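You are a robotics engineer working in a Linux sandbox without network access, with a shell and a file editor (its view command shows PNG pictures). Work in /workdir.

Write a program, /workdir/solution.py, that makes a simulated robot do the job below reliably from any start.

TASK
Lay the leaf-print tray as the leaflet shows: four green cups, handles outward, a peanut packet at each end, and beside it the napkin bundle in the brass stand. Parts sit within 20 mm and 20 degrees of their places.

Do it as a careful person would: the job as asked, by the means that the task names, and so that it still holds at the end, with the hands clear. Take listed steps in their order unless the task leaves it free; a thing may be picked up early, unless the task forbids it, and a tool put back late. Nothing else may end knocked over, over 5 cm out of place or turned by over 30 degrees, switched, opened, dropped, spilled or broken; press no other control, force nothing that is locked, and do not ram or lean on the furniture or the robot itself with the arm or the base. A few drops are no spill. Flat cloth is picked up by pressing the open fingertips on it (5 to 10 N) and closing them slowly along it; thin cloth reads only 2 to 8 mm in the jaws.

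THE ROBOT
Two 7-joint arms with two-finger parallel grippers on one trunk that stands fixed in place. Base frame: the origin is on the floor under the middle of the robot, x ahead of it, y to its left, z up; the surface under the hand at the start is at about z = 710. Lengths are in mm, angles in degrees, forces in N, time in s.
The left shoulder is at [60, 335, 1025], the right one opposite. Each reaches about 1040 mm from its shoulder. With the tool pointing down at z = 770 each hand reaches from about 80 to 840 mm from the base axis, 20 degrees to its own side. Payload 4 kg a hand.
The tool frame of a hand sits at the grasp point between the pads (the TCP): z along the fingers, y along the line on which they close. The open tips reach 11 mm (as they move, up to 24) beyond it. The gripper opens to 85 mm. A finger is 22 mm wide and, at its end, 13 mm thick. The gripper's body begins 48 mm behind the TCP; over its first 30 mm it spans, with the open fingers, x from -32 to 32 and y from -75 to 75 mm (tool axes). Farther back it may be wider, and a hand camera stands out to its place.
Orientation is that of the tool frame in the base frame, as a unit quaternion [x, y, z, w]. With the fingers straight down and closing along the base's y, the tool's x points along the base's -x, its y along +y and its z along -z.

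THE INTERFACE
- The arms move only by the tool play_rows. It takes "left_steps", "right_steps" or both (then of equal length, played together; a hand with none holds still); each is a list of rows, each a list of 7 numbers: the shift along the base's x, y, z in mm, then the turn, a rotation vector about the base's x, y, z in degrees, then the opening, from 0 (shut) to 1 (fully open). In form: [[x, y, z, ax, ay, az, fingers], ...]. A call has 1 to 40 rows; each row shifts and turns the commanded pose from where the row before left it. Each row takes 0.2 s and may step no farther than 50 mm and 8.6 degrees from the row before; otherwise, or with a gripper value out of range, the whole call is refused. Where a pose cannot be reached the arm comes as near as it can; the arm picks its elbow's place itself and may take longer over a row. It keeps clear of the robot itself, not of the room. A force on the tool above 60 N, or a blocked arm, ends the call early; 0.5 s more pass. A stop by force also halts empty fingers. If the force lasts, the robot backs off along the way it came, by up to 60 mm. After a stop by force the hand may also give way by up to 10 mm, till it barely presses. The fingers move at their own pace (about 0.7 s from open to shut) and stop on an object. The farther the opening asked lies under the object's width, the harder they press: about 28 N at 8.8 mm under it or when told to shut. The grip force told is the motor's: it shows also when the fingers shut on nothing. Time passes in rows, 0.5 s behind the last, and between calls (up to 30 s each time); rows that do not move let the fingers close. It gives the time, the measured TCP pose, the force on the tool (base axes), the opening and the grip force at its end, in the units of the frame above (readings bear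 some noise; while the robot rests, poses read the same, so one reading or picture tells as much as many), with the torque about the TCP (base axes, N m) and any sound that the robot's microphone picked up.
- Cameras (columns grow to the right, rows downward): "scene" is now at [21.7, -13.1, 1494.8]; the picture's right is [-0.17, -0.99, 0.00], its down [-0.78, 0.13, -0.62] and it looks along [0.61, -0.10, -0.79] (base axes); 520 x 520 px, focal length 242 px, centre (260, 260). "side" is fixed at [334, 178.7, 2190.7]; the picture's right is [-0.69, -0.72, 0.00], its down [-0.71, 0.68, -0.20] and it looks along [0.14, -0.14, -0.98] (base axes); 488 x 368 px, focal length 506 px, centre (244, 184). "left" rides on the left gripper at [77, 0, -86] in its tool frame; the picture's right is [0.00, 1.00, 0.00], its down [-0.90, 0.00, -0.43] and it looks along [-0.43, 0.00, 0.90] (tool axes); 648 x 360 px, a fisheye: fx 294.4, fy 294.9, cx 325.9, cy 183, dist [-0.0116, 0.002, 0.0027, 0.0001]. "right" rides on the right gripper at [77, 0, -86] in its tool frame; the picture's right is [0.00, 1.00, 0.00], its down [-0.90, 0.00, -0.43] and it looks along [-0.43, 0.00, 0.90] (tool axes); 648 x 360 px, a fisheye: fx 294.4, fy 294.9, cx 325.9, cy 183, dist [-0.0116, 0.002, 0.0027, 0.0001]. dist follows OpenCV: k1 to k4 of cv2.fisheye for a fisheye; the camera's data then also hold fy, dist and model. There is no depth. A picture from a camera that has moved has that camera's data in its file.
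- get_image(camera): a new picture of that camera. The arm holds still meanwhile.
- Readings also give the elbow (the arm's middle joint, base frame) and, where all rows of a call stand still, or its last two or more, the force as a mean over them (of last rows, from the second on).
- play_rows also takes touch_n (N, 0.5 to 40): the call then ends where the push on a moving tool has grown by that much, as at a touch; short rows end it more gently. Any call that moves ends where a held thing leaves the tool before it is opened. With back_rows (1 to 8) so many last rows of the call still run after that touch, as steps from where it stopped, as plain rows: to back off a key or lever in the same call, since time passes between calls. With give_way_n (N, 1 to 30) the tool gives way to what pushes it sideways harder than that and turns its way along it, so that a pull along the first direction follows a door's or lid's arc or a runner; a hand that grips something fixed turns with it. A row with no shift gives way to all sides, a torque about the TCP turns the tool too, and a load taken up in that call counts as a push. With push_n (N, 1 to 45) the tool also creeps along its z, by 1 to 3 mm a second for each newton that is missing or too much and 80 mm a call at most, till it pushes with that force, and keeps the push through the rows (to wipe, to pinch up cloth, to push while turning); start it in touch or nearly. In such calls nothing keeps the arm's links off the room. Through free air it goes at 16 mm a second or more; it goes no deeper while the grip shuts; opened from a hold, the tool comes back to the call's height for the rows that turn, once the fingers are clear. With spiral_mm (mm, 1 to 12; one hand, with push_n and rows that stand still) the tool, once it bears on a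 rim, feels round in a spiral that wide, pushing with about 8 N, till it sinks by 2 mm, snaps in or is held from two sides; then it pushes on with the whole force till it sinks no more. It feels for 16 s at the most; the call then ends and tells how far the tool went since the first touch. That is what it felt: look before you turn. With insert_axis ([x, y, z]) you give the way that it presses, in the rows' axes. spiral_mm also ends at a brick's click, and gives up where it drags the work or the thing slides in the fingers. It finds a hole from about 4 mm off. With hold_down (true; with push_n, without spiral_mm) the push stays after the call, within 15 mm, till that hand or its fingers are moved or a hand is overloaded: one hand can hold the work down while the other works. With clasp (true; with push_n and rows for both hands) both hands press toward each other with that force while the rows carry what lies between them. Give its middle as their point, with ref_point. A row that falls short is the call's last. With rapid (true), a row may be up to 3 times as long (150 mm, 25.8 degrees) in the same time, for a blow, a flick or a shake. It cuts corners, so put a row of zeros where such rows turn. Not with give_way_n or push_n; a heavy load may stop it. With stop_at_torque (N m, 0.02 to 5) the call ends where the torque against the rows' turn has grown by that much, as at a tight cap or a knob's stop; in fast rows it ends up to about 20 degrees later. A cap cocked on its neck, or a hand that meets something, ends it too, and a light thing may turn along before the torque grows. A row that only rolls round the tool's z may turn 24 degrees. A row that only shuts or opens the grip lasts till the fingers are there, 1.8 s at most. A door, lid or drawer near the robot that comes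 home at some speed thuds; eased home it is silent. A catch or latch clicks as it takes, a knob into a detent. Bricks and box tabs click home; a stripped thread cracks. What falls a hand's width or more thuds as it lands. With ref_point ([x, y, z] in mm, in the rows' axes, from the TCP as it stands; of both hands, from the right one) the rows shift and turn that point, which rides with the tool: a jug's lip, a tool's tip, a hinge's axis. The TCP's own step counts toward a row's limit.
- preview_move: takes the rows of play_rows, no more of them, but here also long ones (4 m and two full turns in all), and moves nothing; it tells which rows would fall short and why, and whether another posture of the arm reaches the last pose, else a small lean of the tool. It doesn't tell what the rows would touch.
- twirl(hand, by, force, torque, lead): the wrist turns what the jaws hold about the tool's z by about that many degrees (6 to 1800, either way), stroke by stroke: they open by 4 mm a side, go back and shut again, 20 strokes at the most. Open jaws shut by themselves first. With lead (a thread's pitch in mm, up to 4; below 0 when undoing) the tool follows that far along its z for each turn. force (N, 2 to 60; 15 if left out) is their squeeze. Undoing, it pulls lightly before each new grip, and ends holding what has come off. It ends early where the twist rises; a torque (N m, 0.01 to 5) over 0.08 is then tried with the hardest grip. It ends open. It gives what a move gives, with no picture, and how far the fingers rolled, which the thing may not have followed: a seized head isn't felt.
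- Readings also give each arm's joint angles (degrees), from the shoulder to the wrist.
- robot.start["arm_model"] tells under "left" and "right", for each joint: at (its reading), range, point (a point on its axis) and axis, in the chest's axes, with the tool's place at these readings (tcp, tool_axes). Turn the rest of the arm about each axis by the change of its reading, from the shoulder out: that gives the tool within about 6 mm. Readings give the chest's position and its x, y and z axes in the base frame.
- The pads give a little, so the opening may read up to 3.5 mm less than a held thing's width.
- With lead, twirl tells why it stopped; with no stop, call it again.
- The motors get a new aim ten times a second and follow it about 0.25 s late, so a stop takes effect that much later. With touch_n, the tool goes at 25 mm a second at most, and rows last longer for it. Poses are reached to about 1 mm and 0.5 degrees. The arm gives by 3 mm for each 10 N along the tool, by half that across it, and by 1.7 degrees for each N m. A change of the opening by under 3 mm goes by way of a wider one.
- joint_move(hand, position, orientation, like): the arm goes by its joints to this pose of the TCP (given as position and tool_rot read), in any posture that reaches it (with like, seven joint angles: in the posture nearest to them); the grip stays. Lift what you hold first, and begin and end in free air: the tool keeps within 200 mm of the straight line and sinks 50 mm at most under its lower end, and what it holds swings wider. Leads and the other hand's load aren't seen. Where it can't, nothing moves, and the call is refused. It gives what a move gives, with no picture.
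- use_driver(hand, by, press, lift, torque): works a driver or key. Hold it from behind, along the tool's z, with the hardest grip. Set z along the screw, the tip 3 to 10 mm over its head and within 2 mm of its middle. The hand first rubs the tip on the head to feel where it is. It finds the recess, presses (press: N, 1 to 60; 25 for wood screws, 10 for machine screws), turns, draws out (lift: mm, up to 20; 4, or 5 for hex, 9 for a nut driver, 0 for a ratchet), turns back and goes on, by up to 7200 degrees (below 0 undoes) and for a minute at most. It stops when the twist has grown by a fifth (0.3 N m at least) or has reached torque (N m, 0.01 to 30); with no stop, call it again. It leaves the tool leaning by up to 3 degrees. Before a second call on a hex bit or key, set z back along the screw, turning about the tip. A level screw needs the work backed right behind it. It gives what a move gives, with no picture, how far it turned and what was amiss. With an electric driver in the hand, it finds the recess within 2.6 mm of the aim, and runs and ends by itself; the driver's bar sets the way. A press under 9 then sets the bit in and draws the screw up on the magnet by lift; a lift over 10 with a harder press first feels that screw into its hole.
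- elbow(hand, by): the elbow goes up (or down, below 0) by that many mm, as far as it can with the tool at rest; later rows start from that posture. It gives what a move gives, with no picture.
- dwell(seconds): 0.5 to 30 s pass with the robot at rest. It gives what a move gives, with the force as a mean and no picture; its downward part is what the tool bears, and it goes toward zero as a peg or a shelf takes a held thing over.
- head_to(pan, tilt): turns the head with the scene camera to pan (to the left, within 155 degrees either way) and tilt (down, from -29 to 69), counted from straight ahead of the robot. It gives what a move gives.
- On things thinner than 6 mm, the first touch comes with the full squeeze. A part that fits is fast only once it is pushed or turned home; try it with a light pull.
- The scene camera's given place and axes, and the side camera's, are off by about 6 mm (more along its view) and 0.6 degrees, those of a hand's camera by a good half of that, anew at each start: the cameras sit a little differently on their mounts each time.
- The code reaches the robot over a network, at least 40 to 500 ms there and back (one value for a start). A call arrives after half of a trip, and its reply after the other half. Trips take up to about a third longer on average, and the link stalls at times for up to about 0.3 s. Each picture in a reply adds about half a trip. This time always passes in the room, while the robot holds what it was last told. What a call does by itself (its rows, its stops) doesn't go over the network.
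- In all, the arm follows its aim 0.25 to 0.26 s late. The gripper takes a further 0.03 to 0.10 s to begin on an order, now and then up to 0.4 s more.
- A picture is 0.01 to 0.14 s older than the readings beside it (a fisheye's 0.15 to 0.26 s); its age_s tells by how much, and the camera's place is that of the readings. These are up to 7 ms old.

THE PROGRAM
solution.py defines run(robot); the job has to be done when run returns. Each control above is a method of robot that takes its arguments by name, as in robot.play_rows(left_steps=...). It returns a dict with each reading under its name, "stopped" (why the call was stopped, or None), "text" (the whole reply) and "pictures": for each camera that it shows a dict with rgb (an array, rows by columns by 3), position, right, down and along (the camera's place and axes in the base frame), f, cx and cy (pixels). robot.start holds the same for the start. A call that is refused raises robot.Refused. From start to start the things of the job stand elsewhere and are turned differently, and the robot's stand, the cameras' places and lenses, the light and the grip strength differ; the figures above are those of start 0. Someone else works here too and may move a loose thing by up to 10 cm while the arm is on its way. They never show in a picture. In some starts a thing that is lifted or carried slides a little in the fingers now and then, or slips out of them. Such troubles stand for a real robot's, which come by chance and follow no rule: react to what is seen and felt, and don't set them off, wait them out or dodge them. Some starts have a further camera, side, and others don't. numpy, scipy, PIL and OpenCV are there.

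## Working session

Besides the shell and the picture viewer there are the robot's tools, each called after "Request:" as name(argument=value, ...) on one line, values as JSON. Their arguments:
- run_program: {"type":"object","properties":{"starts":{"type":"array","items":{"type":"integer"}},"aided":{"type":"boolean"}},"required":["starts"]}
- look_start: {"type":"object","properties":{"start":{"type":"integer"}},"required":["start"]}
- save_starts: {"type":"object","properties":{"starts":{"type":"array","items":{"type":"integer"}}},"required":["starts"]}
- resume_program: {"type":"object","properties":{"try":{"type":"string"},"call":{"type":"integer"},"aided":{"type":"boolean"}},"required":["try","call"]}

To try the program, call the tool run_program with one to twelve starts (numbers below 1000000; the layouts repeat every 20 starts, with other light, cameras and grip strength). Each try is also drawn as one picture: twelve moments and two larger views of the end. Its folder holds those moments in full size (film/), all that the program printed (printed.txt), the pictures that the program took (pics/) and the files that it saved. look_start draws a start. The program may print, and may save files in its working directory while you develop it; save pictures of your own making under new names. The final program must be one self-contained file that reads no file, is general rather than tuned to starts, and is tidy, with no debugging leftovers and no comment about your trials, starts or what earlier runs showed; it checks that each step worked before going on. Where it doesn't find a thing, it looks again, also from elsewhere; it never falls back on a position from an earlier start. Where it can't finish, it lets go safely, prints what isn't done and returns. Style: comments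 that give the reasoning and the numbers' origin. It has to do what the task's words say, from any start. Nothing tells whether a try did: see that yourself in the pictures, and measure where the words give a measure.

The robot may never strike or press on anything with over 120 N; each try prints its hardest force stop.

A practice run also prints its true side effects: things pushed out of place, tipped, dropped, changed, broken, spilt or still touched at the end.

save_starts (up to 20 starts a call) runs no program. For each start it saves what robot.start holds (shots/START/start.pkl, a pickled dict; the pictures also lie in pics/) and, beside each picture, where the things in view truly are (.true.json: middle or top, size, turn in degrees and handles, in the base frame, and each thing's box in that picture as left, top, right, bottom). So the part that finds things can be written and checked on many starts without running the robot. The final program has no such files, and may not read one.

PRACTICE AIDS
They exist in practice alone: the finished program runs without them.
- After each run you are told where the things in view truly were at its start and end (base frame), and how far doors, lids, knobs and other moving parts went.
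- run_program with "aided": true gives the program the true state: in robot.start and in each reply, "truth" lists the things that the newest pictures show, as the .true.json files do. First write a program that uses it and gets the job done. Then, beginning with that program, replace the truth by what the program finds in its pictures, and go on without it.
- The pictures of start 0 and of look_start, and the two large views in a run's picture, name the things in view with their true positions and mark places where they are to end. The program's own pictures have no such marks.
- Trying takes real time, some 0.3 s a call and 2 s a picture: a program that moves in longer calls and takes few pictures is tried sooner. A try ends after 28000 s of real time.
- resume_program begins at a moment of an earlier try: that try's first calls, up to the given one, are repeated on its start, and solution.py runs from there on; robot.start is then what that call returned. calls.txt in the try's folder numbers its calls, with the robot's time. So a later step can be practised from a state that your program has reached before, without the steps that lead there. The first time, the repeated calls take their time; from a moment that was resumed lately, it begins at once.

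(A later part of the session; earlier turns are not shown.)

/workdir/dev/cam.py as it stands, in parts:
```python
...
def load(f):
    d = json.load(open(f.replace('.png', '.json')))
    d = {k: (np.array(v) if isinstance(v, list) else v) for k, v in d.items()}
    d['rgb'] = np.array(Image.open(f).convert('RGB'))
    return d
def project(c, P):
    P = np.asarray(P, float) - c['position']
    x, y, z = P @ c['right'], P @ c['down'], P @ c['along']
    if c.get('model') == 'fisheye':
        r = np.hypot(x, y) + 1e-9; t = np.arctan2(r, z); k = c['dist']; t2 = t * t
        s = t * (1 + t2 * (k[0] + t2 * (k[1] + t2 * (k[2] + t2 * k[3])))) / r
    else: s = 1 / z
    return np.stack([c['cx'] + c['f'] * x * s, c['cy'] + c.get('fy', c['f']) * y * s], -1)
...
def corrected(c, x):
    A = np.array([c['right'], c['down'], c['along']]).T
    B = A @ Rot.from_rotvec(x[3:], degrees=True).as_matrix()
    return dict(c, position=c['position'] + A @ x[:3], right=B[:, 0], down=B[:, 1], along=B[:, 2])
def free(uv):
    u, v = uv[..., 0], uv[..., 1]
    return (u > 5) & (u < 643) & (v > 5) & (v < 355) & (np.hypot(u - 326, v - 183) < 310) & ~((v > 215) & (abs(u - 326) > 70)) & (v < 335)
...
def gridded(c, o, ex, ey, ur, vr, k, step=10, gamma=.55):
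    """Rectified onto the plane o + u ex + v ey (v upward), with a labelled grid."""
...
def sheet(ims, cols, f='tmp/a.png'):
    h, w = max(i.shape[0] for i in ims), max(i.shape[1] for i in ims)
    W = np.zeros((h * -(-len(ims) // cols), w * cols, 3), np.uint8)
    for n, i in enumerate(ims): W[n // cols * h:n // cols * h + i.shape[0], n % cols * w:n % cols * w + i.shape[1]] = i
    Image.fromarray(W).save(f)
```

View /workdir/tmp/a.png

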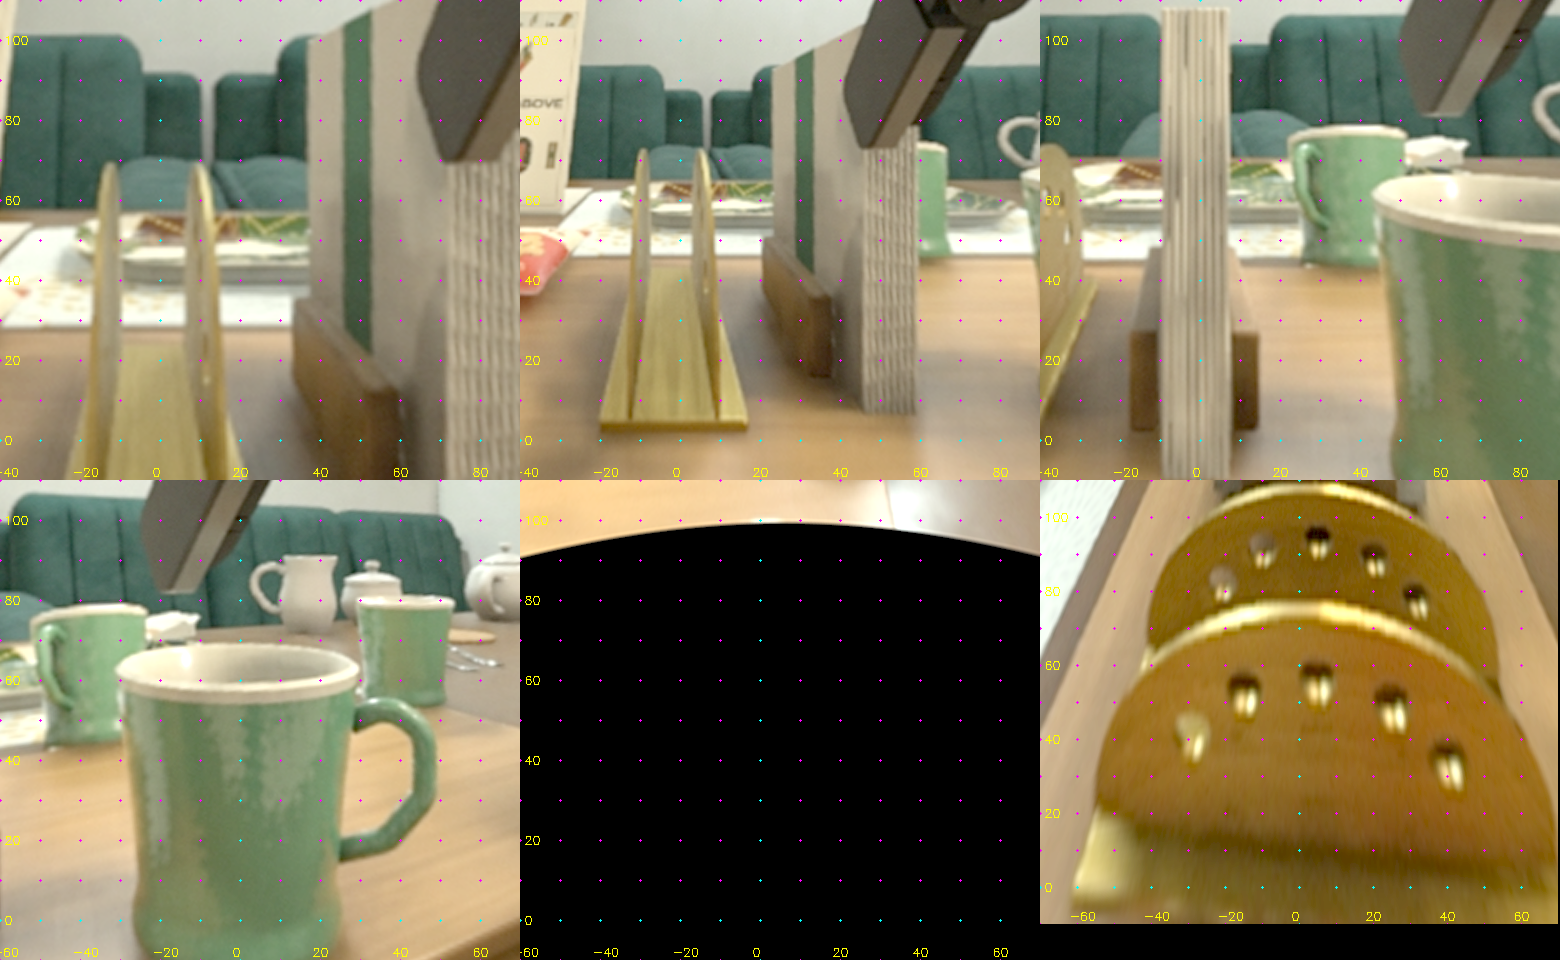

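```bash
cd /workdir; python3 - <<'EOF'
import sys; sys.path.insert(0,'dev')
from cam import *
import pickle, json, glob
np.set_printoptions(precision=2,suppress=True,linewidth=200)
def T(t,p):
    a=np.radians(t['yaw']); R=np.array([[np.cos(a),-np.sin(a),0],[np.sin(a),np.cos(a),0],[0,0,1]])
    return np.array(t['centre'])+np.array(p)@R.T
def col(c,P):
    uv=project(c,P); ok=free(uv); uv=uv[ok].round().astype(int)
    if len(uv)<3: return np.full(3,np.nan)
    return np.median(c['rgb'][uv[:,1],uv[:,0]],0)+1.
G=lambda xs,ys,zs:[(x,y,z) for x in xs for y in ys for z in zs]
rows={}
for st in range(20):
  for cam in ('left','right'):
    c=load(f'shots/{st}/pics/000_{cam}.png'); th=json.load(open(f'shots/{st}/pics/000_{cam}.true.json'))['things']
    f=c['rgb'].reshape(-1,3).astype(float); m=f.min(1); w=np.median(f[m>np.percentile(m,96)],0)
    def add(k,v):
        v=v/w; rows.setdefault(k,[]).append([np.log(v[0]/v[1]),np.log(v[2]/v[1]),np.log(v.max())])
    rows.setdefault('white ref',[]).append([np.log(w[0]/w[1]),np.log(w[2]/w[1]),w.max()])
    for t in th:
        n=t['name']
        if n=='snack board':
            add('board',col(c,T(t,G(range(20,240,10),range(-60,60,10),[-9])))); add('table',col(c,T(t,G(range(-250,250,10),[-125,-115],[-17]))))
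        if n=='peanut packet' and cam=='left':
            add('pk+',col(c,T(t,G(range(-15,16,5),[20,25,30],[8])))); add('pk-',col(c,T(t,G(range(-15,16,5),[-20,-25,-30],[8])))); add('red',col(c,T(t,G(range(-20,21,5),[-50,50],[2]))))
        if n=='brass napkin stand': add('brass',col(c,T(t,G(range(-35,36,5),[0],range(-20,15,5)))))
        if n=='napkin bundle' and cam=='left': add('napk',col(c,T(t,G([-40,-30,30,40],[7.5],range(20,45,5))))); add('band',col(c,T(t,G([-4,0,4],[7.5],range(20,45,5)))))
        if n=='green cup' and t['tilt']==0 and cam=='right':
            o=T(t,[-10,0,0]); d=c['position']-o; r=np.hypot(d[0],d[1]); d[2]=0; d/=r
            add('cup in',col(c,o+np.array(G(range(-15,16,5),range(-15,16,5),[31]))))
            if r>150: add('cup',col(c,o+d*26+np.array(G([0],[0],range(-15,12,2)))))
for k,v in rows.items():
    v=np.array(v); v=v[np.isfinite(v).all(1)]; print(k.ljust(10),len(v),*[np.percentile(v[:,i],[0,10,50,90,100]) for i in range(3)])
EOF
```

```text
white ref  40 [-0.11 -0.07 -0.02  0.04  0.05] [-0.2  -0.17 -0.11 -0.05 -0.03] [129.  149.7 180.  215.4 246. ]
pk+        38 [0.04 0.1  0.13 0.23 0.33] [-0.2  -0.17 -0.12 -0.05 -0.04] [-0.26 -0.12 -0.04  0.08  0.16]
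pk-        40 [0.27 0.34 0.42 0.61 0.75] [-0.73 -0.67 -0.56 -0.41 -0.29] [-0.41 -0.32 -0.2  -0.09  0.04]
red        40 [0.52 0.77 1.07 1.15 1.21] [-0.49 -0.4  -0.27 -0.12 -0.  ] [-0.37 -0.3  -0.18 -0.12  0.01]
brass      40 [-0.43  0.05  0.48  0.62  0.65] [-2.3  -1.9  -1.48 -0.15 -0.06] [-1.13 -1.03 -0.73 -0.22 -0.07]
napk       20 [0.06 0.08 0.11 0.13 0.13] [-0.17 -0.15 -0.13 -0.11 -0.1 ] [-0.64 -0.62 -0.53 -0.44 -0.29]
band       18 [-0.56 -0.55 -0.5  -0.48 -0.46] [-0.38 -0.37 -0.34 -0.3  -0.3 ] [-1.51 -1.48 -1.38 -1.27 -1.16]
board      40 [0.16 0.21 0.31 0.37 0.39] [-0.55 -0.53 -0.44 -0.36 -0.26] [-0.57 -0.49 -0.37 -0.29 -0.24]
table      40 [-0.2   0.29  0.42  0.47  0.49] [-0.89 -0.8  -0.66 -0.42 -0.34] [-1.16 -1.04 -0.97 -0.85 -0.55]
cup in     40 [0.02 0.04 0.09 0.12 0.13] [-0.27 -0.23 -0.17 -0.12 -0.08] [-1.34 -1.21 -0.66 -0.48 -0.31]
cup        19 [-0.3  -0.24 -0.11  0.    0.1 ] [-0.55 -0.54 -0.49 -0.41 -0.29] [-1.17 -1.   -0.87 -0.68 -0.53]
```

```bash
cd /workdir; python3 - <<'EOF'
import sys; sys.path.insert(0,'dev')
from cam import *
import pickle
np.set_printoptions(precision=2,suppress=True,linewidth=200)
for st in (0,4,7,13):
    S=pickle.load(open(f'runs/007_start{st}/shots.pkl','rb'))
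    o=[]
    for c in S:
        f=c['rgb'].reshape(-1,3).astype(float); m=f.min(1); w=np.median(f[m>np.percentile(m,96)],0)
        o.append('%d/%.2f/%.2f|%d'%(w[1],np.log(w[0]/w[1]),np.log(w[2]/w[1]),f.mean()))
    print(st,*o)
S=pickle.load(open('runs/008_start14/shots.pkl','rb')); x=pickle.load(open('tmp/x14.pkl','rb'))
ims=[gridded(corrected(S[4],x),(862,-122,728),(0.017,-1,0),(1,0.017,0),(-200,200),(-120,120),2.5,gamma=.9)]
S=pickle.load(open('runs/007_start4/shots.pkl','rb'))
ims.append(gridded(S[9],(465,-53,732),(0,-1,0),(1,0,0),(-40,160),(-80,80),3.7,gamma=.9))
sheet(ims,2)
EOF
```

```text
0 197/-0.11/-0.07|74 213/-0.09/-0.07|85 219/-0.11/-0.08|78 196/-0.10/-0.06|68 204/-0.09/-0.07|81 202/-0.10/-0.08|73 222/-0.08/-0.09|74 204/-0.10/-0.06|79 192/-0.10/-0.06|71 196/-0.09/-0.09|72
4 194/-0.04/-0.04|73 216/-0.03/-0.05|88 198/-0.03/-0.05|76 202/-0.03/-0.05|69 209/-0.02/-0.07|75 203/-0.01/-0.07|72 208/-0.03/-0.07|68 213/-0.04/-0.03|84 213/-0.04/-0.03|82 210/-0.02/-0.06|75
7 202/-0.07/-0.05|75 233/-0.05/-0.05|96 228/-0.07/-0.03|86 231/-0.05/-0.03|78 217/-0.05/-0.06|74 221/-0.06/-0.04|76 229/-0.06/-0.04|79 234/-0.07/-0.02|85 206/-0.07/-0.03|75 241/-0.03/-0.04|86
13 173/-0.01/-0.13|62 183/-0.02/-0.12|73 173/-0.03/-0.12|66 177/-0.02/-0.12|65 172/-0.01/-0.14|65 172/-0.01/-0.12|66 187/-0.01/-0.13|71 191/-0.02/-0.10|74 172/-0.02/-0.10|65 187/-0.01/-0.13|72
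```

View /workdir/tmp/a.png

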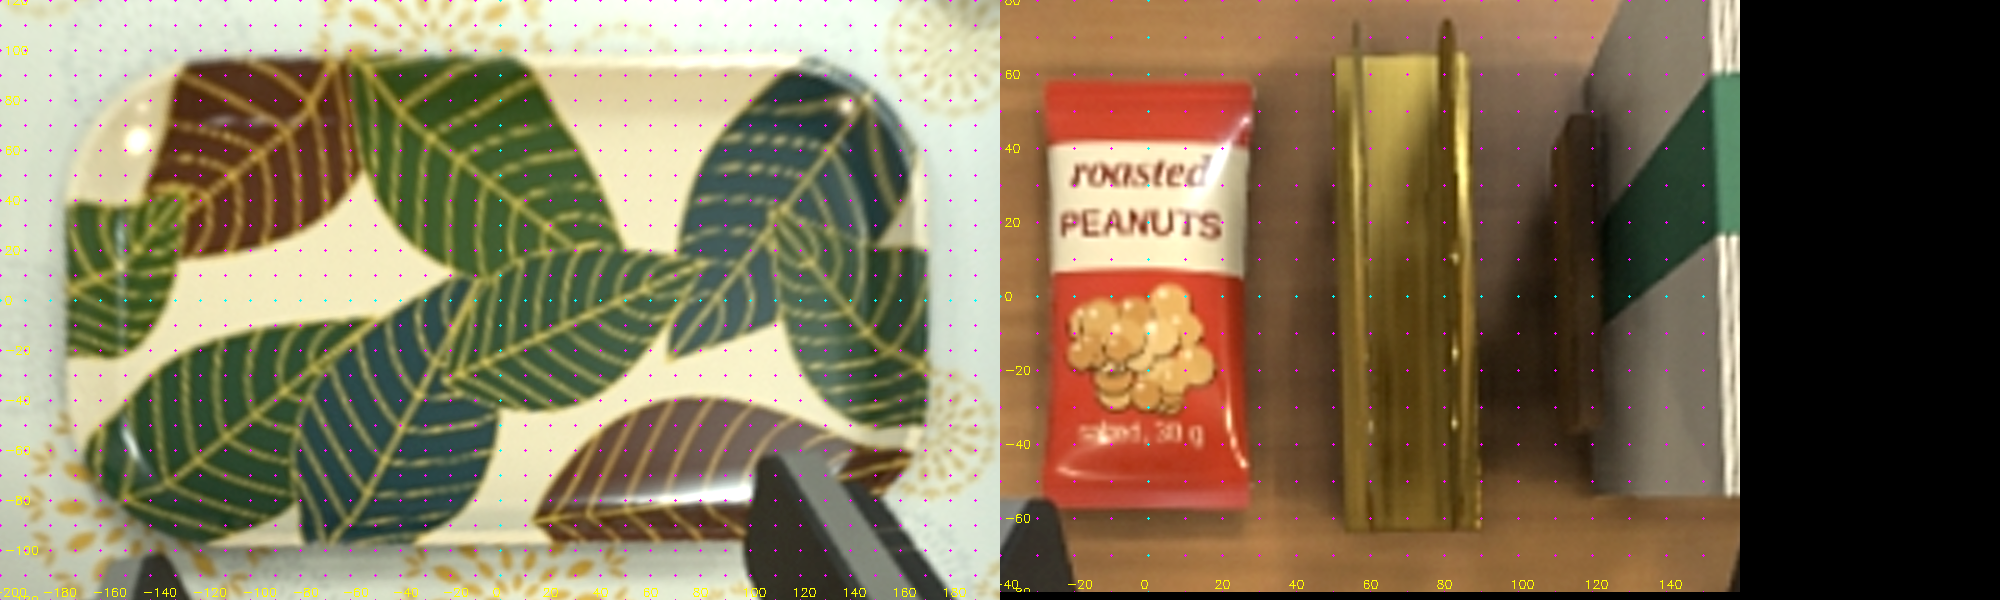

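```bash
cd /workdir; mkdir -p src; cat > src/a_head.py <<'EOF'
"""Lays the leaf-print tray as its leaflet shows: cups, stand, napkin bundle, packets.

The hand cameras find the things by fitting the outlines of small shape models to their pictures.
A planner picks a grasp that is in reach and clear of the neighbours both where a part is and where
it is to go; if there is none, the part is first set down on the board, turned as needed. After each
move the program looks again and goes on from what it sees.

Lengths are in mm, angles in degrees. A pose is a 4 x 4 matrix in the base frame.
"""
import itertools
import math

import cv2
import numpy as np
from scipy.optimize import least_squares
from scipy.spatial.transform import Rotation

# ----------------------------------------------------------------------------------------------
# Poses
# ----------------------------------------------------------------------------------------------

X, Y, Z = np.eye(3)


def unit(v):
    return v / (np.linalg.norm(v, axis=-1, keepdims=True) + 1e-9)


def ramp(x, zero, one):
    """Rises from 0 at `zero` to 1 at `one`."""
    return np.clip((x - zero) / (one - zero), 0, 1)


def wrap(angle):
    return (angle + 180) % 360 - 180


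def turn(rotation_vector):
    return Rotation.from_rotvec(rotation_vector, degrees=True).as_matrix()


def turn_between(a, b):
    """The rotation vector, in base axes, that turns pose a into pose b."""
    return Rotation.from_matrix(b[:3, :3] @ a[:3, :3].T).as_rotvec(degrees=True)


def pose(position=(0, 0, 0), rotation=np.eye(3)):
    T = np.eye(4)
    T[:3, :3], T[:3, 3] = rotation, position
    return T


def shifted(T, by):
    return pose(by) @ T


def apply(T, points):
    return np.asarray(points, float) @ T[:3, :3].T + T[:3, 3]


def between(a, b, share):
    return pose(a[:3, 3] + share * (b[:3, 3] - a[:3, 3]), turn(share * turn_between(a, b)) @ a[:3, :3])


def yaw_of(T):
    return math.degrees(math.atan2(T[1, 0] - T[0, 1], T[0, 0] + T[1, 1]))


def tilt_of(T):
    return math.degrees(math.acos(np.clip(T[2, 2], -1, 1)))


def gap(a, b):
    """How far apart two poses are: distance and angle."""
    return np.linalg.norm(a[:3, 3] - b[:3, 3]), np.linalg.norm(turn_between(a, b))


def grid(xs, ys, zs):
    return np.array(list(itertools.product(xs, ys, zs)), float)


def circle(radius, z):
    a = np.radians(np.arange(0, 360, 10))
    return np.c_[radius * np.cos(a), radius * np.sin(a), np.full(len(a), z)]

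EOF
cat > src/b_shapes.py <<'EOF'

# ----------------------------------------------------------------------------------------------
# The things. Sizes are measured on the things themselves. Each has its origin in the middle of
# its underside, z up.
# ----------------------------------------------------------------------------------------------

TABLE_Z = 710        # given with the robot; parts are set down by touch, so it need not be exact
BOARD_TOP = 8        # the board's thickness
TRAY_FLOOR = 3       # the tray's floor above its foot

# Middle line of a cup's handle, a 6 mm tube on the cup's +x side.
HANDLE = np.array([(29, 0, 51), (35, 0, 52), (40, 0, 50), (44, 0, 46), (46, 0, 38), (45, 0, 30),
                   (41, 0, 24), (35, 0, 19), (28, 0, 17)], float)


def arch(y):
    """Edge of one of the stand's two plates: half an ellipse on the 3 mm base."""
    a = np.radians(np.arange(0, 181, 12))
    return np.c_[62 * np.cos(a), np.full(len(a), y), 3 + 65 * np.sin(a)]


def rounded(half_x, half_y, radius, z):
    ring = circle(radius, z)
    return ring + np.sign(ring + 1e-6) * (half_x - radius, half_y - radius, 0)


# How a thing looks: convex patches (colour, corner points, normal if it shows from one side only).
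# Later patches cover earlier ones.
LOOKS = {
    'cup': [('green', np.r_[circle(26, 3), circle(27.5, 58)], None),
            ('white', circle(29, 62), Z)],
    'packet': [('red', np.r_[grid((-57.5, 57.5), (-27, 27), (9.5,)),
                             grid((-36, 36), (-17, 17), (1, 18))], None),
               ('white', np.r_[grid((7, 42), (-26.5, 26.5), (10,)),
                               grid((7, 42), (-14, 14), (17,))], Z)],
    'stand': [('brass', grid((-66, 66), (-19, 19), (0, 3)), None),
              ('brass', np.r_[arch(-12.5), arch(-10)], None),
              ('brass', np.r_[arch(12.5), arch(10)], None)],
    'bundle': [('white', grid((-57.5, 57.5), (-7.5, 7.5), (0, 105)), None),
               ('green', grid((-14, 14), (-7.5, 7.5), (105,)), Z),
               ('green', grid((-14, 14), (7.5,), (0, 105)), Y),
               ('green', grid((-14, 14), (-7.5,), (0, 105)), -Y)],
    'tray': [('print', rounded(97.5, 172.5, 60, 16), None)],
    'board': [('wood', grid((-95, 95), (-265, 265), (BOARD_TOP,)), None)],
}
CORNERS = {kind: np.concatenate([p[1] for p in patches]) for kind, patches in LOOKS.items()}
MIDDLE = {kind: (p.min(0) + p.max(0)) / 2 for kind, p in CORNERS.items()}


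class Thing:
    def __init__(self, kind, T, quality=0.0):
        self.kind, self.T, self.quality = kind, T, quality

    @property
    def middle(self):
        return apply(self.T, MIDDLE[self.kind])

    @property
    def corners(self):
        return apply(self.T, CORNERS[self.kind])

    def __repr__(self):
        x, y, z = self.T[:3, 3]
        return (f'{self.kind} at ({x:.0f}, {y:.0f}, {z:.0f}), turned {yaw_of(self.T):.0f}, '
                f'leaning {tilt_of(self.T):.0f}')


# ----------------------------------------------------------------------------------------------
# The hand's shape, in tool axes
# ----------------------------------------------------------------------------------------------

FULL_OPENING = 85
CAMERA = np.array([77., 0, -86])   # the hand camera's place
CAMERA_LEAN = 25.5                 # it looks back at the fingers by this angle


def tip_reach(opening):
    """How far the fingertips reach beyond the TCP: they swing on 57.5 mm links, from 11 to 24."""
    return math.sqrt(57.5 ** 2 - (opening / 2 - 5.5) ** 2) - 33


def finger_blocks(opening):
    """Convex blocks, each given by its corners, that hold the fingers and their links."""
    y, z = opening / 2, tip_reach(opening)
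    one = [grid((-11, 11), (y, y + 8), (z - 7, z)),                  # the pad's end
           grid((-11, 11), (y, y + 13), (z - 33, z - 7)),            # the finger
           grid((-15, 15), (y + 1, y + 16), (z - 50, z - 33)),       # its knuckle
           grid((-10, 10), (y + 16, y + 31), (z - 56, z - 44)),      # the spur behind that
           np.stack([grid((-19, 19), (5, 21), (-80,)),               # the inner link
                     grid((-19, 19), (y + 1, y + 16), (z - 42,))], 1).reshape(-1, 3),
           grid((-9, 9), (60, 75), (-93, -33))]                      # the outer link, which stays out
    return one + [block * (1, -1, 1) for block in one]


BODY_BLOCKS = [grid((-32, 32), (-24, 24), (-62, -48)),      # palm
               grid((-32, 32), (-42, 42), (-82, -62)),
               grid((-54, 40), (-42, 42), (-142, -82)),     # motor
               grid((40, 98), (-22, 22), (-125, -80)),      # camera
               grid((40, 82), (-46, 46), (-165, -138)),     # its bracket
               grid((-42, 42), (-42, 42), (-300, -142))]    # wrist

EOF
cat > src/c_vision.py <<'EOF'

# ----------------------------------------------------------------------------------------------
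# Seeing
# ----------------------------------------------------------------------------------------------

def white_of(pictures):
    """The placemat's colour, as the reference for white: it is the largest pale area in view."""
    pixels = np.concatenate([p['rgb'].reshape(-1, 3) for p in pictures])
    paleness = pixels.min(1)
    return np.median(pixels[paleness >= np.percentile(paleness, 96)], 0) + 1.0


def colour_maps(rgb):
    """How well each pixel fits each colour, 0 to 1.

    The limits lie between the colours as measured on the things, against the placemat's white.
    As (log red/green, log blue/green): table (0.42, -0.66), board (0.31, -0.44), china and paper
    (0.1, -0.15), green glaze (-0.2, -0.5), packet (1.1, -0.3), brass (0.2 to 0.6, -0.9 to -1.9).
    """
    log = np.log(cv2.GaussianBlur(rgb, (0, 0), 0.7) + 0.005)
    a, b, light = log[..., 0] - log[..., 1], log[..., 2] - log[..., 1], log.max(2)
    red = ramp(a, 0.6, 0.8) * ramp(b, -0.75, -0.55) * ramp(light, -1.1, -0.8)
    brass = ramp(b + 0.9 * a, -0.45, -0.65) * ramp(a, -0.05, 0.08)
    return {
        'white': ramp(b - a, -0.58, -0.42) * ramp(a, -0.2, -0.1) * ramp(light, -1.9, -1.5),
        'green': ramp(a + 0.4 * b, -0.04, -0.14) * ramp(a, 0.14, 0.04) * ramp(light, -2.5, -2.1),
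        'red': red,
        'brass': brass,
        'wood': ramp(a, 0.1, 0.2) * ramp(light, -1.0, -0.5) * (1 - red) * (1 - brass),
        'print': 1 - ramp(b, -0.16, -0.08) * ramp(light, -0.9, -0.6),
        'leaf': ramp(a, -0.1, -0.25) * ramp(light, -0.6, -0.9),
    }


class View:
    """A hand camera's picture, with its colours and its fisheye geometry."""

    def __init__(self, picture, white, mount_error, tool, opening):
        self.picture = picture
        self.centre = np.array([picture['cx'], picture['cy']])
        self.focal = np.array([picture['f'], picture['fy']])
        self.mount(mount_error)
        self.rgb = (picture['rgb'] / white).astype(np.float32)
        self.colours = colour_maps(self.rgb)
        # The lens shows nothing beyond 325 px from the centre, and the fingers hide their part.
        self.clear = np.zeros(self.rgb.shape[:2], np.uint8)
        cv2.circle(self.clear, tuple(self.centre.astype(int)), 312, 1, -1)
        self.clear[[0, 1, -2, -1]] = 0
        for block in finger_blocks(opening) + BODY_BLOCKS[:1]:
            self.blot(self.clear, apply(tool, block), 5)

    def mount(self, error):
        """Places the camera, given its mount's error: shift and turn in its own axes."""
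        axes = np.array([self.picture[k] for k in ('right', 'down', 'along')]).T
        self.origin = self.picture['position'] + axes @ error[:3]
        self.axes = axes @ turn(error[3:])

    def distortion(self, angle):
        return np.polyval([*self.picture['dist'][::-1], 1], angle ** 2)

    def project(self, points):
        p = (points - self.origin) @ self.axes
        off = np.hypot(p[..., 0], p[..., 1]) + 1e-9
        angle = np.arctan2(off, p[..., 2])
        return self.centre + self.focal * p[..., :2] * (angle * self.distortion(angle) / off)[..., None]

    def rays(self, pixels):
        q = (pixels - self.centre) / self.focal
        off = angle = np.linalg.norm(q, axis=-1, keepdims=True) + 1e-9
        for _ in range(5):
            angle = off / self.distortion(angle)
        return np.concatenate([q / off * np.sin(angle), np.cos(angle)], -1) @ self.axes.T

    def blot(self, mask, points, margin):
        hull = cv2.convexHull(np.clip(self.project(points), -2000, 2000).round().astype(np.int32))
        cv2.fillConvexPoly(mask, hull, 0)
        cv2.polylines(mask, [hull], True, 0, 2 * margin)

    def clear_for(self, thing, others):
        """Where `thing` can show: the clear part of the picture less what stands before it."""
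        mask = self.clear.copy()
        distance = np.linalg.norm(thing.middle - self.origin)
        for other in others:
            nearer = np.linalg.norm(other.middle - self.origin) < distance
            if other is not thing and other.kind not in FLAT and (nearer or thing.kind in FLAT):
                self.blot(mask, other.corners, 2)
        return mask


FLAT = ('tray', 'board')


def sample(image, pixels):
    """The image's values at a two-dimensional array of pixel places; 0 outside it."""
    return cv2.remap(image, pixels.astype(np.float32), None, cv2.INTER_LINEAR)


def plan_points(centre, half, step, z):
    """A level grid of points about `centre`; its rows run along x, its columns along y."""
    x, y = (c + np.arange(-h, h + 1, step) for c, h in zip(centre, half))
    return np.stack(np.broadcast_arrays(x[:, None], y[None], z), -1).astype(float)


def calibrate(views, tray):
    """The error of a camera's mount, from the tray's print seen with the hand turned differently.

    The pictures are laid onto the tray's floor, where corners of the print are easy to follow from
    one to the next. The mount is right when all rays to a corner meet in one point. Returns None
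    if too few corners are found.
    """
    floor = plan_points(tray.T[:2, 3], (130, 210), 1, tray.T[2, 3] + TRAY_FLOOR)
    plans = []
    for view in views:
        grey = np.log(sample(view.rgb[..., 1], view.project(floor)) + 0.05)
        detail = cv2.GaussianBlur(grey, (0, 0), 1) - cv2.GaussianBlur(grey, (0, 0), 6)
        plans.append(np.clip(128 + 110 * detail, 0, 255).astype(np.uint8))
    corners = cv2.goodFeaturesToTrack(plans[0], 500, 0.03, 6)
    pixels, seen = [], []
    for view, plan in zip(views, plans):
        there, found, _ = cv2.calcOpticalFlowPyrLK(plans[0], plan, corners, None, maxLevel=2)
        back = cv2.calcOpticalFlowPyrLK(plan, plans[0], there, None, maxLevel=2)[0]
        pixels.append(view.project(floor[0, 0] + there[:, 0, 1:] * X + there[:, 0, :1] * Y))
        seen.append((found[:, 0] > 0) & (np.linalg.norm(back - corners, axis=2)[:, 0] < 0.3)
                    & (np.linalg.norm(there - corners, axis=2)[:, 0] < 15)
                    & (sample(cv2.erode(view.clear, np.ones((15, 15))), pixels[-1][None])[0] > 0))
    keep = np.sum(seen, 0) >= 3
    if keep.sum() < 30:
        return None
    pixels, seen = np.array(pixels)[:, keep], np.array(seen)[:, keep]

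    def misses(error):
        for view in views:
            view.mount(error)
        rays = np.array([view.rays(p) for view, p in zip(views, pixels)])
        across = (np.eye(3) - rays[..., None] * rays[..., None, :]) * seen[..., None, None]
        pulls = sum(m @ view.origin for m, view in zip(across, views))
        points = np.linalg.solve(across.sum(0), pulls[..., None])[..., 0]
        miss = np.array([view.project(points) for view in views]) - pixels
        # The last terms say that the error is about as small as stated: 3 mm and 0.3 degrees.
        return np.r_[miss[seen].ravel(), error[:3] / 10, error[3:]]

    error = least_squares(misses, np.zeros(6), loss='cauchy', f_scale=0.3).x
    misses(error)
    return error


def outlines(thing, view):
    """Yields the outline of each patch as the camera sees it: colour, points, outward normals."""
    ahead = unit(unit(thing.corners - view.origin).sum(0))
    side = unit(np.cross(ahead, (0.6, 0.8, 0)))
    axes = np.array([side, np.cross(ahead, side), ahead]).T
    distance = np.linalg.norm(thing.middle - view.origin)

    def flat(points):
        p = (points - view.origin) @ axes
        return (p[:, :2] / np.maximum(p[:, 2:], 1) * distance).astype(np.float32)

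    shown = []
    for colour, corners, normal in LOOKS[thing.kind]:
        corners = apply(thing.T, corners)
        if normal is None or thing.T[:3, :3] @ normal @ unit(view.origin - corners.mean(0)) > 0.12:
            hull = corners[cv2.convexHull(flat(corners), returnPoints=False)[:, 0]]
            # Each edge spans a plane with the camera; the patch lies on one side of all of them.
            normals = unit(np.cross(hull - view.origin, np.roll(hull, -1, 0) - hull))
            normals *= np.sign(normals @ (view.origin - hull.mean(0)))[:, None]
            shown.append((colour, hull, normals))
    for i, (colour, hull, normals) in enumerate(shown):
        edges = np.roll(hull, -1, 0) - hull
        lengths = np.linalg.norm(np.roll(flat(hull), -1, 0) - flat(hull), axis=1) + 1e-6
        ends = np.cumsum(lengths)
        at = np.linspace(0, ends[-1], int(np.clip(ends[-1] / 3, 12, 200)), endpoint=False)
        edge = np.searchsorted(ends, at)
        points = hull[edge] + edges[edge] * (1 - (ends[edge] - at) / lengths[edge])[:, None]
        free = np.ones(len(points), bool)
        for j, (other_colour, _, planes) in enumerate(shown):
            if j > i or (j < i and other_colour == colour):
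                free &= ((points - view.origin) @ planes.T).max(1) > 1
        if free.any():
            yield colour, points[free], normals[edge][free]


def edges_near(view, mask, colour, points, normals, reach):
    """Colour edges on short lines across an outline: their offsets in px and their strengths.

    An edge counts if the patch's colour lies inside it, and more so if it does not lie outside.
    """
    start = view.project(points)
    per_mm = view.project(points + normals) - start
    scale = np.linalg.norm(per_mm, axis=1)
    steps = np.arange(-reach - 2, reach + 3)
    line = start[:, None] + (per_mm / scale[:, None])[:, None] * steps[:, None]
    rgb, fits, clear = (sample(image, line) for image in (view.rgb, view.colours[colour], mask))
    change = np.linalg.norm(rgb[:, 2:] - rgb[:, :-2], axis=2)
    before, here, after = change[:, :-2], change[:, 1:-1], change[:, 2:]
    offsets = steps[2:-2] + np.clip((after - before) / (2 * (2 * here - before - after) + 1e-6), -1, 1)
    contrast = np.tanh(here / (0.25 * np.linalg.norm(rgb[:, 2:-2], axis=2) + 0.03))
    strengths = (contrast * (here >= before) * (here > after) * clear[:, 2:-2]
                 * fits[:, :-4] * (1 - 0.75 * fits[:, 4:]))
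    return offsets, strengths, scale, clear[:, reach + 2] > 0


def match(thing, view, mask):
    """The share of the outline that can show in this view, and the share of that which does."""
    found, shows = [np.zeros(0)], [np.zeros(0, bool)]
    for colour, points, normals in outlines(thing, view):
        offsets, strengths, scale, clear = edges_near(view, mask, colour, points, normals, 6)
        slack = 1 + scale[:, None]   # a pixel for the picture and a millimetre for the model
        found.append((strengths * np.exp(-0.5 * (offsets / slack) ** 2)).max(1))
        shows.append(clear)
    found, shows = np.concatenate(found), np.concatenate(shows)
    return shows.sum() / max(len(shows), 1), found[shows].sum() / max(shows.sum(), 1)


def fit(thing, views, others=(), doubt=(10, 10, 5, 8, 8, 15), search=8):
    """Moves a thing's model until its outlines lie on the colour edges of the views.

    `doubt` says how far the first guess may be off: along and about the base's axes. The edges are
    sought within `search` mm at first and then ever nearer, so that the pose is found from afar
    but ends up resting on the right edges alone. Returns a new Thing, with its match as quality.
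    """
    masks = [view.clear_for(thing, others) for view in views]
    now = Thing(thing.kind, thing.T)
    stiffness = np.diag(6 / np.square(doubt))   # 6: neighbouring edge points err together
    for width in np.geomspace(search, 1.0, 8):
        middle = now.middle
        normal_matrix = stiffness.copy()
        pull = stiffness @ np.r_[thing.middle - middle, turn_between(now.T, thing.T)]
        for view, mask in zip(views, masks):
            pixels = max(width * view.focal[0] / np.linalg.norm(middle - view.origin), 1.2)
            for colour, points, normals in outlines(now, view):
                offsets, strengths, scale, _ = edges_near(view, mask, colour, points, normals,
                                                          int(2.5 * pixels) + 1)
                odds = strengths ** 2 * np.exp(-0.5 * (offsets / pixels) ** 2)
                total = odds.sum(1)
                miss = (odds * offsets).sum(1) / (total + 1e-9) / scale
                weight = total / (total + 0.15) * np.minimum(scale, 1.5) ** 2 / width
                rates = np.c_[normals, np.radians(np.cross(points - middle, normals))]
                normal_matrix += rates.T @ (rates * weight[:, None])
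                pull += rates.T @ (miss * weight)
        step = np.linalg.solve(normal_matrix, pull)
        now.T = pose(middle + step[:3], turn(step[3:])) @ shifted(now.T, -middle)
    shares, matches = np.array([match(now, view, mask) for view, mask in zip(views, masks)]).T
    # Too little in view is no evidence: it takes a third of an outline at least.
    now.quality = shares @ matches / max(shares.sum(), 0.35)
    return now


def find_handle(cup, views, others=()):
    """Turns a cup about its axis to where a green bar stands out from it. Returns the evidence."""
    angles = np.arange(-180, 180, 3.0)
    turns = cup.T[:3, :3] @ turn(angles[:, None] * Z)
    points = cup.T[:3, 3] + HANDLE[1:-1] @ turns.transpose(0, 2, 1)
    along = unit(HANDLE[2:] - HANDLE[:-2]) @ turns.transpose(0, 2, 1)
    score, shown = np.zeros(len(angles)), np.zeros(len(angles))
    for view in views:
        sight = unit(view.origin - points)
        way = apply(np.linalg.inv(cup.T), points + sight * np.arange(6, 90, 6)[:, None, None, None])
        hidden = ((np.hypot(way[..., 0], way[..., 1]) < 30) & (way[..., 2] < 64)).any(0)
        across = np.cross(along, sight)
        sideways = turns[:, None, :, 1]
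        across = unit(across + 0.3 * sideways * np.sign((across * sideways).sum(2, keepdims=True)))
        pixels = view.project(points)
        rgb = sample(view.rgb, pixels)
        flanks = [np.linalg.norm(sample(view.rgb, view.project(points + side * across)) - rgb, axis=2)
                  for side in (-5.5, 5.5)]
        bar = np.tanh(np.minimum(*flanks) / (0.25 * np.linalg.norm(rgb, axis=2) + 0.05))
        green = sample(view.colours['green'], pixels)
        # The glaze is lighter than the tray's leaves.
        glaze = green * ramp(rgb[..., 1], 0.12, 0.25)
        weight = ~hidden * sample(view.clear_for(cup, others), pixels)
        score += (weight * (glaze * (0.2 + bar) - 0.4 * (1 - green))).mean(1)
        shown += weight.mean(1)
    score = np.convolve(np.tile(score / np.sqrt(shown + 0.3), 3), [0.25, 0.5, 0.25], 'same')
    best = score[len(angles):2 * len(angles)].argmax()
    cup.T = cup.T @ pose(rotation=turn(angles[best] * Z))
    return score[len(angles) + best]


# How each kind of thing may rest, as a turn from upright.
RESTS = {'cup': [0 * X], 'packet': [0 * X], 'stand': [0 * X], 'bundle': [0 * X], 'tray': [0 * X], 'board': [0 * X]}


def guesses(kind, rest, views, centre, count):
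    """Likely poses of a thing that rests in the given way, from its colours seen from above.

    The pictures are laid onto the level of the thing's top and searched with a stencil of it.
    """
    step = 8 if kind in FLAT else 3
    ground = TABLE_Z + {'tray': 1, 'board': 0}.get(kind, 5)
    lying = turn(rest)
    corners, middle = CORNERS[kind] @ lying.T, MIDDLE[kind] @ lying.T
    lift = ground - corners[:, 2].min()
    level = lift + (middle[2] if kind == 'stand' else corners[:, 2].max())
    points = plan_points(centre, (420, 600), step, level)
    patches = [('leaf' if kind == 'tray' else colour, c @ lying.T - middle)
               for colour, c, normal in LOOKS[kind] if normal is None or (lying @ normal)[2] > 0.5]
    pixels = [view.project(points) for view in views]
    clear = [sample(view.clear, p) for view, p in zip(views, pixels)]
    plans = {colour: sum(sample(view.colours[colour], p) * c for view, p, c in zip(views, pixels, clear))
             / np.maximum(sum(clear), 1).astype(np.float32) for colour, _ in patches}
    half = int(np.linalg.norm((corners - middle)[:, :2], axis=1).max() / step) + 4
    round_ = kind == 'cup' and not rest.any()
    yaws = [0] if round_ else range(-90, 90, 5) if kind in FLAT else range(-180, 180, 12)
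    scores = []
    for yaw in yaws:
        labels = np.zeros((2 * half + 1, 2 * half + 1), np.uint8)
        for colour, c in patches:
            cells = (c @ turn(yaw * Z).T)[:, 1::-1] / step + half
            cv2.fillConvexPoly(labels, cv2.convexHull(cells.round().astype(np.int32)),
                               1 + list(plans).index(colour))
        around = cv2.dilate(labels, np.ones((7, 7))) > 0
        score = 0
        for label in np.unique(labels)[1:]:
            inside = labels == label
            outside = around & (cv2.dilate(inside.astype(np.uint8), np.ones((7, 7))) > 0) & ~inside
            stencil = inside / inside.sum() - 0.7 * outside / outside.sum()
            score = score + cv2.filter2D(list(plans.values())[label - 1], -1, stencil)
        scores.append(score)
    best, which = np.max(scores, 0), np.argmax(scores, 0)
    for _ in range(count):
        i, j = np.unravel_index(best.argmax(), best.shape)
        if best[i, j] < 0.12:
            return
        spin = turn(yaws[which[i, j]] * Z)
        origin = points[i, j] - spin @ middle
        yield Thing(kind, pose((origin[0], origin[1], lift), spin @ lying))
        cv2.circle(best, (int(j), int(i)), 30 // step, -1, -1)

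EOF
cat > dev/vt.py <<'EOF'
import sys, pickle, time, glob; sys.path.insert(0,'dev')
from PIL import Image
from cam import sheet
for f in sorted(glob.glob('src/*.py')): exec(compile(open(f).read(), f, 'exec'))
np.set_printoptions(precision=1,suppress=True,linewidth=200)
NAMES={'green cup':'cup','peanut packet':'packet','brass napkin stand':'stand','napkin bundle':'bundle','leaf-print serving tray':'tray','snack board':'board'}
def mkviews(S, err=np.zeros(6), white=None):
    w = white_of(S[:3]) if white is None else white
    return [View(c,w,err,pose(*c['tcp']),c['width']) for c in S]
def truths(S):
    out={}
    for c in S:
        for t in c['truth'] or []:
            if t['name'] in NAMES: out[(t['name'],tuple(t['centre']))]=t
    return list(out.values())
def box_centre(th):
    return apply(th.T,{'cup':(10,0,31.5),'packet':(0,0,9.5),'stand':(0,0,34),'bundle':(0,0,52.5),'tray':(0,0,8.5),'board':(0,0,17)}[th.kind])
def compare(th,TT):
    c=[t for t in TT if NAMES[t['name']]==th.kind]
    if not c: return None
    t=min(c,key=lambda t:np.linalg.norm(box_centre(th)-t['centre']))
    yaw=t['yaw']+(90 if th.kind in('packet','tray','board') else 0)
    dy=wrap(yaw_of(th.T)-yaw)
    if th.kind in('stand','bundle','tray','board'): dy=wrap(2*dy)/2
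    return box_centre(th)-t['centre'],dy,tilt_of(th.T)-t['tilt'],t
def draw(v,things,k=1):
    im=np.ascontiguousarray((np.clip(v.rgb,0,1)**.8*255).astype(np.uint8)); im[v.clear==0]=im[v.clear==0]//2+np.uint8([0,0,70])
    im=cv2.resize(im,None,fx=k,fy=k,interpolation=cv2.INTER_CUBIC)
    for th in things:
        pts=[p for _,p,_ in outlines(th,v)]+([apply(th.T,HANDLE)] if th.kind=='cup' else [])
        for p in pts:
            for u in v.project(p):
                if abs(u).max()<2000: cv2.circle(im,tuple(((u+.5)*k-.5).round().astype(int)),0 if k==1 else 1,(255,0,255),-1)
    return im
EOF
python3 - <<'EOF'
exec(open('dev/vt.py').read())
ims=[]
for st,i in [(0,3),(4,9),(13,1)]:
    S=pickle.load(open(f'runs/007_start{st}/shots.pkl','rb')); V=mkviews(S); v=V[i]; c=v.colours
    ims+= [draw(v,[]), (np.clip(np.dstack([c['red']+c['brass'],c['green']+c['brass'],0*c['red']])+c['white'][...,None]*np.array([.6,.6,1]),0,1)*255).astype(np.uint8),(np.dstack([c['wood'],c['leaf'],c['print']])*255).astype(np.uint8)]
sheet(ims,3)
EOF
```

```text
(no output)
```

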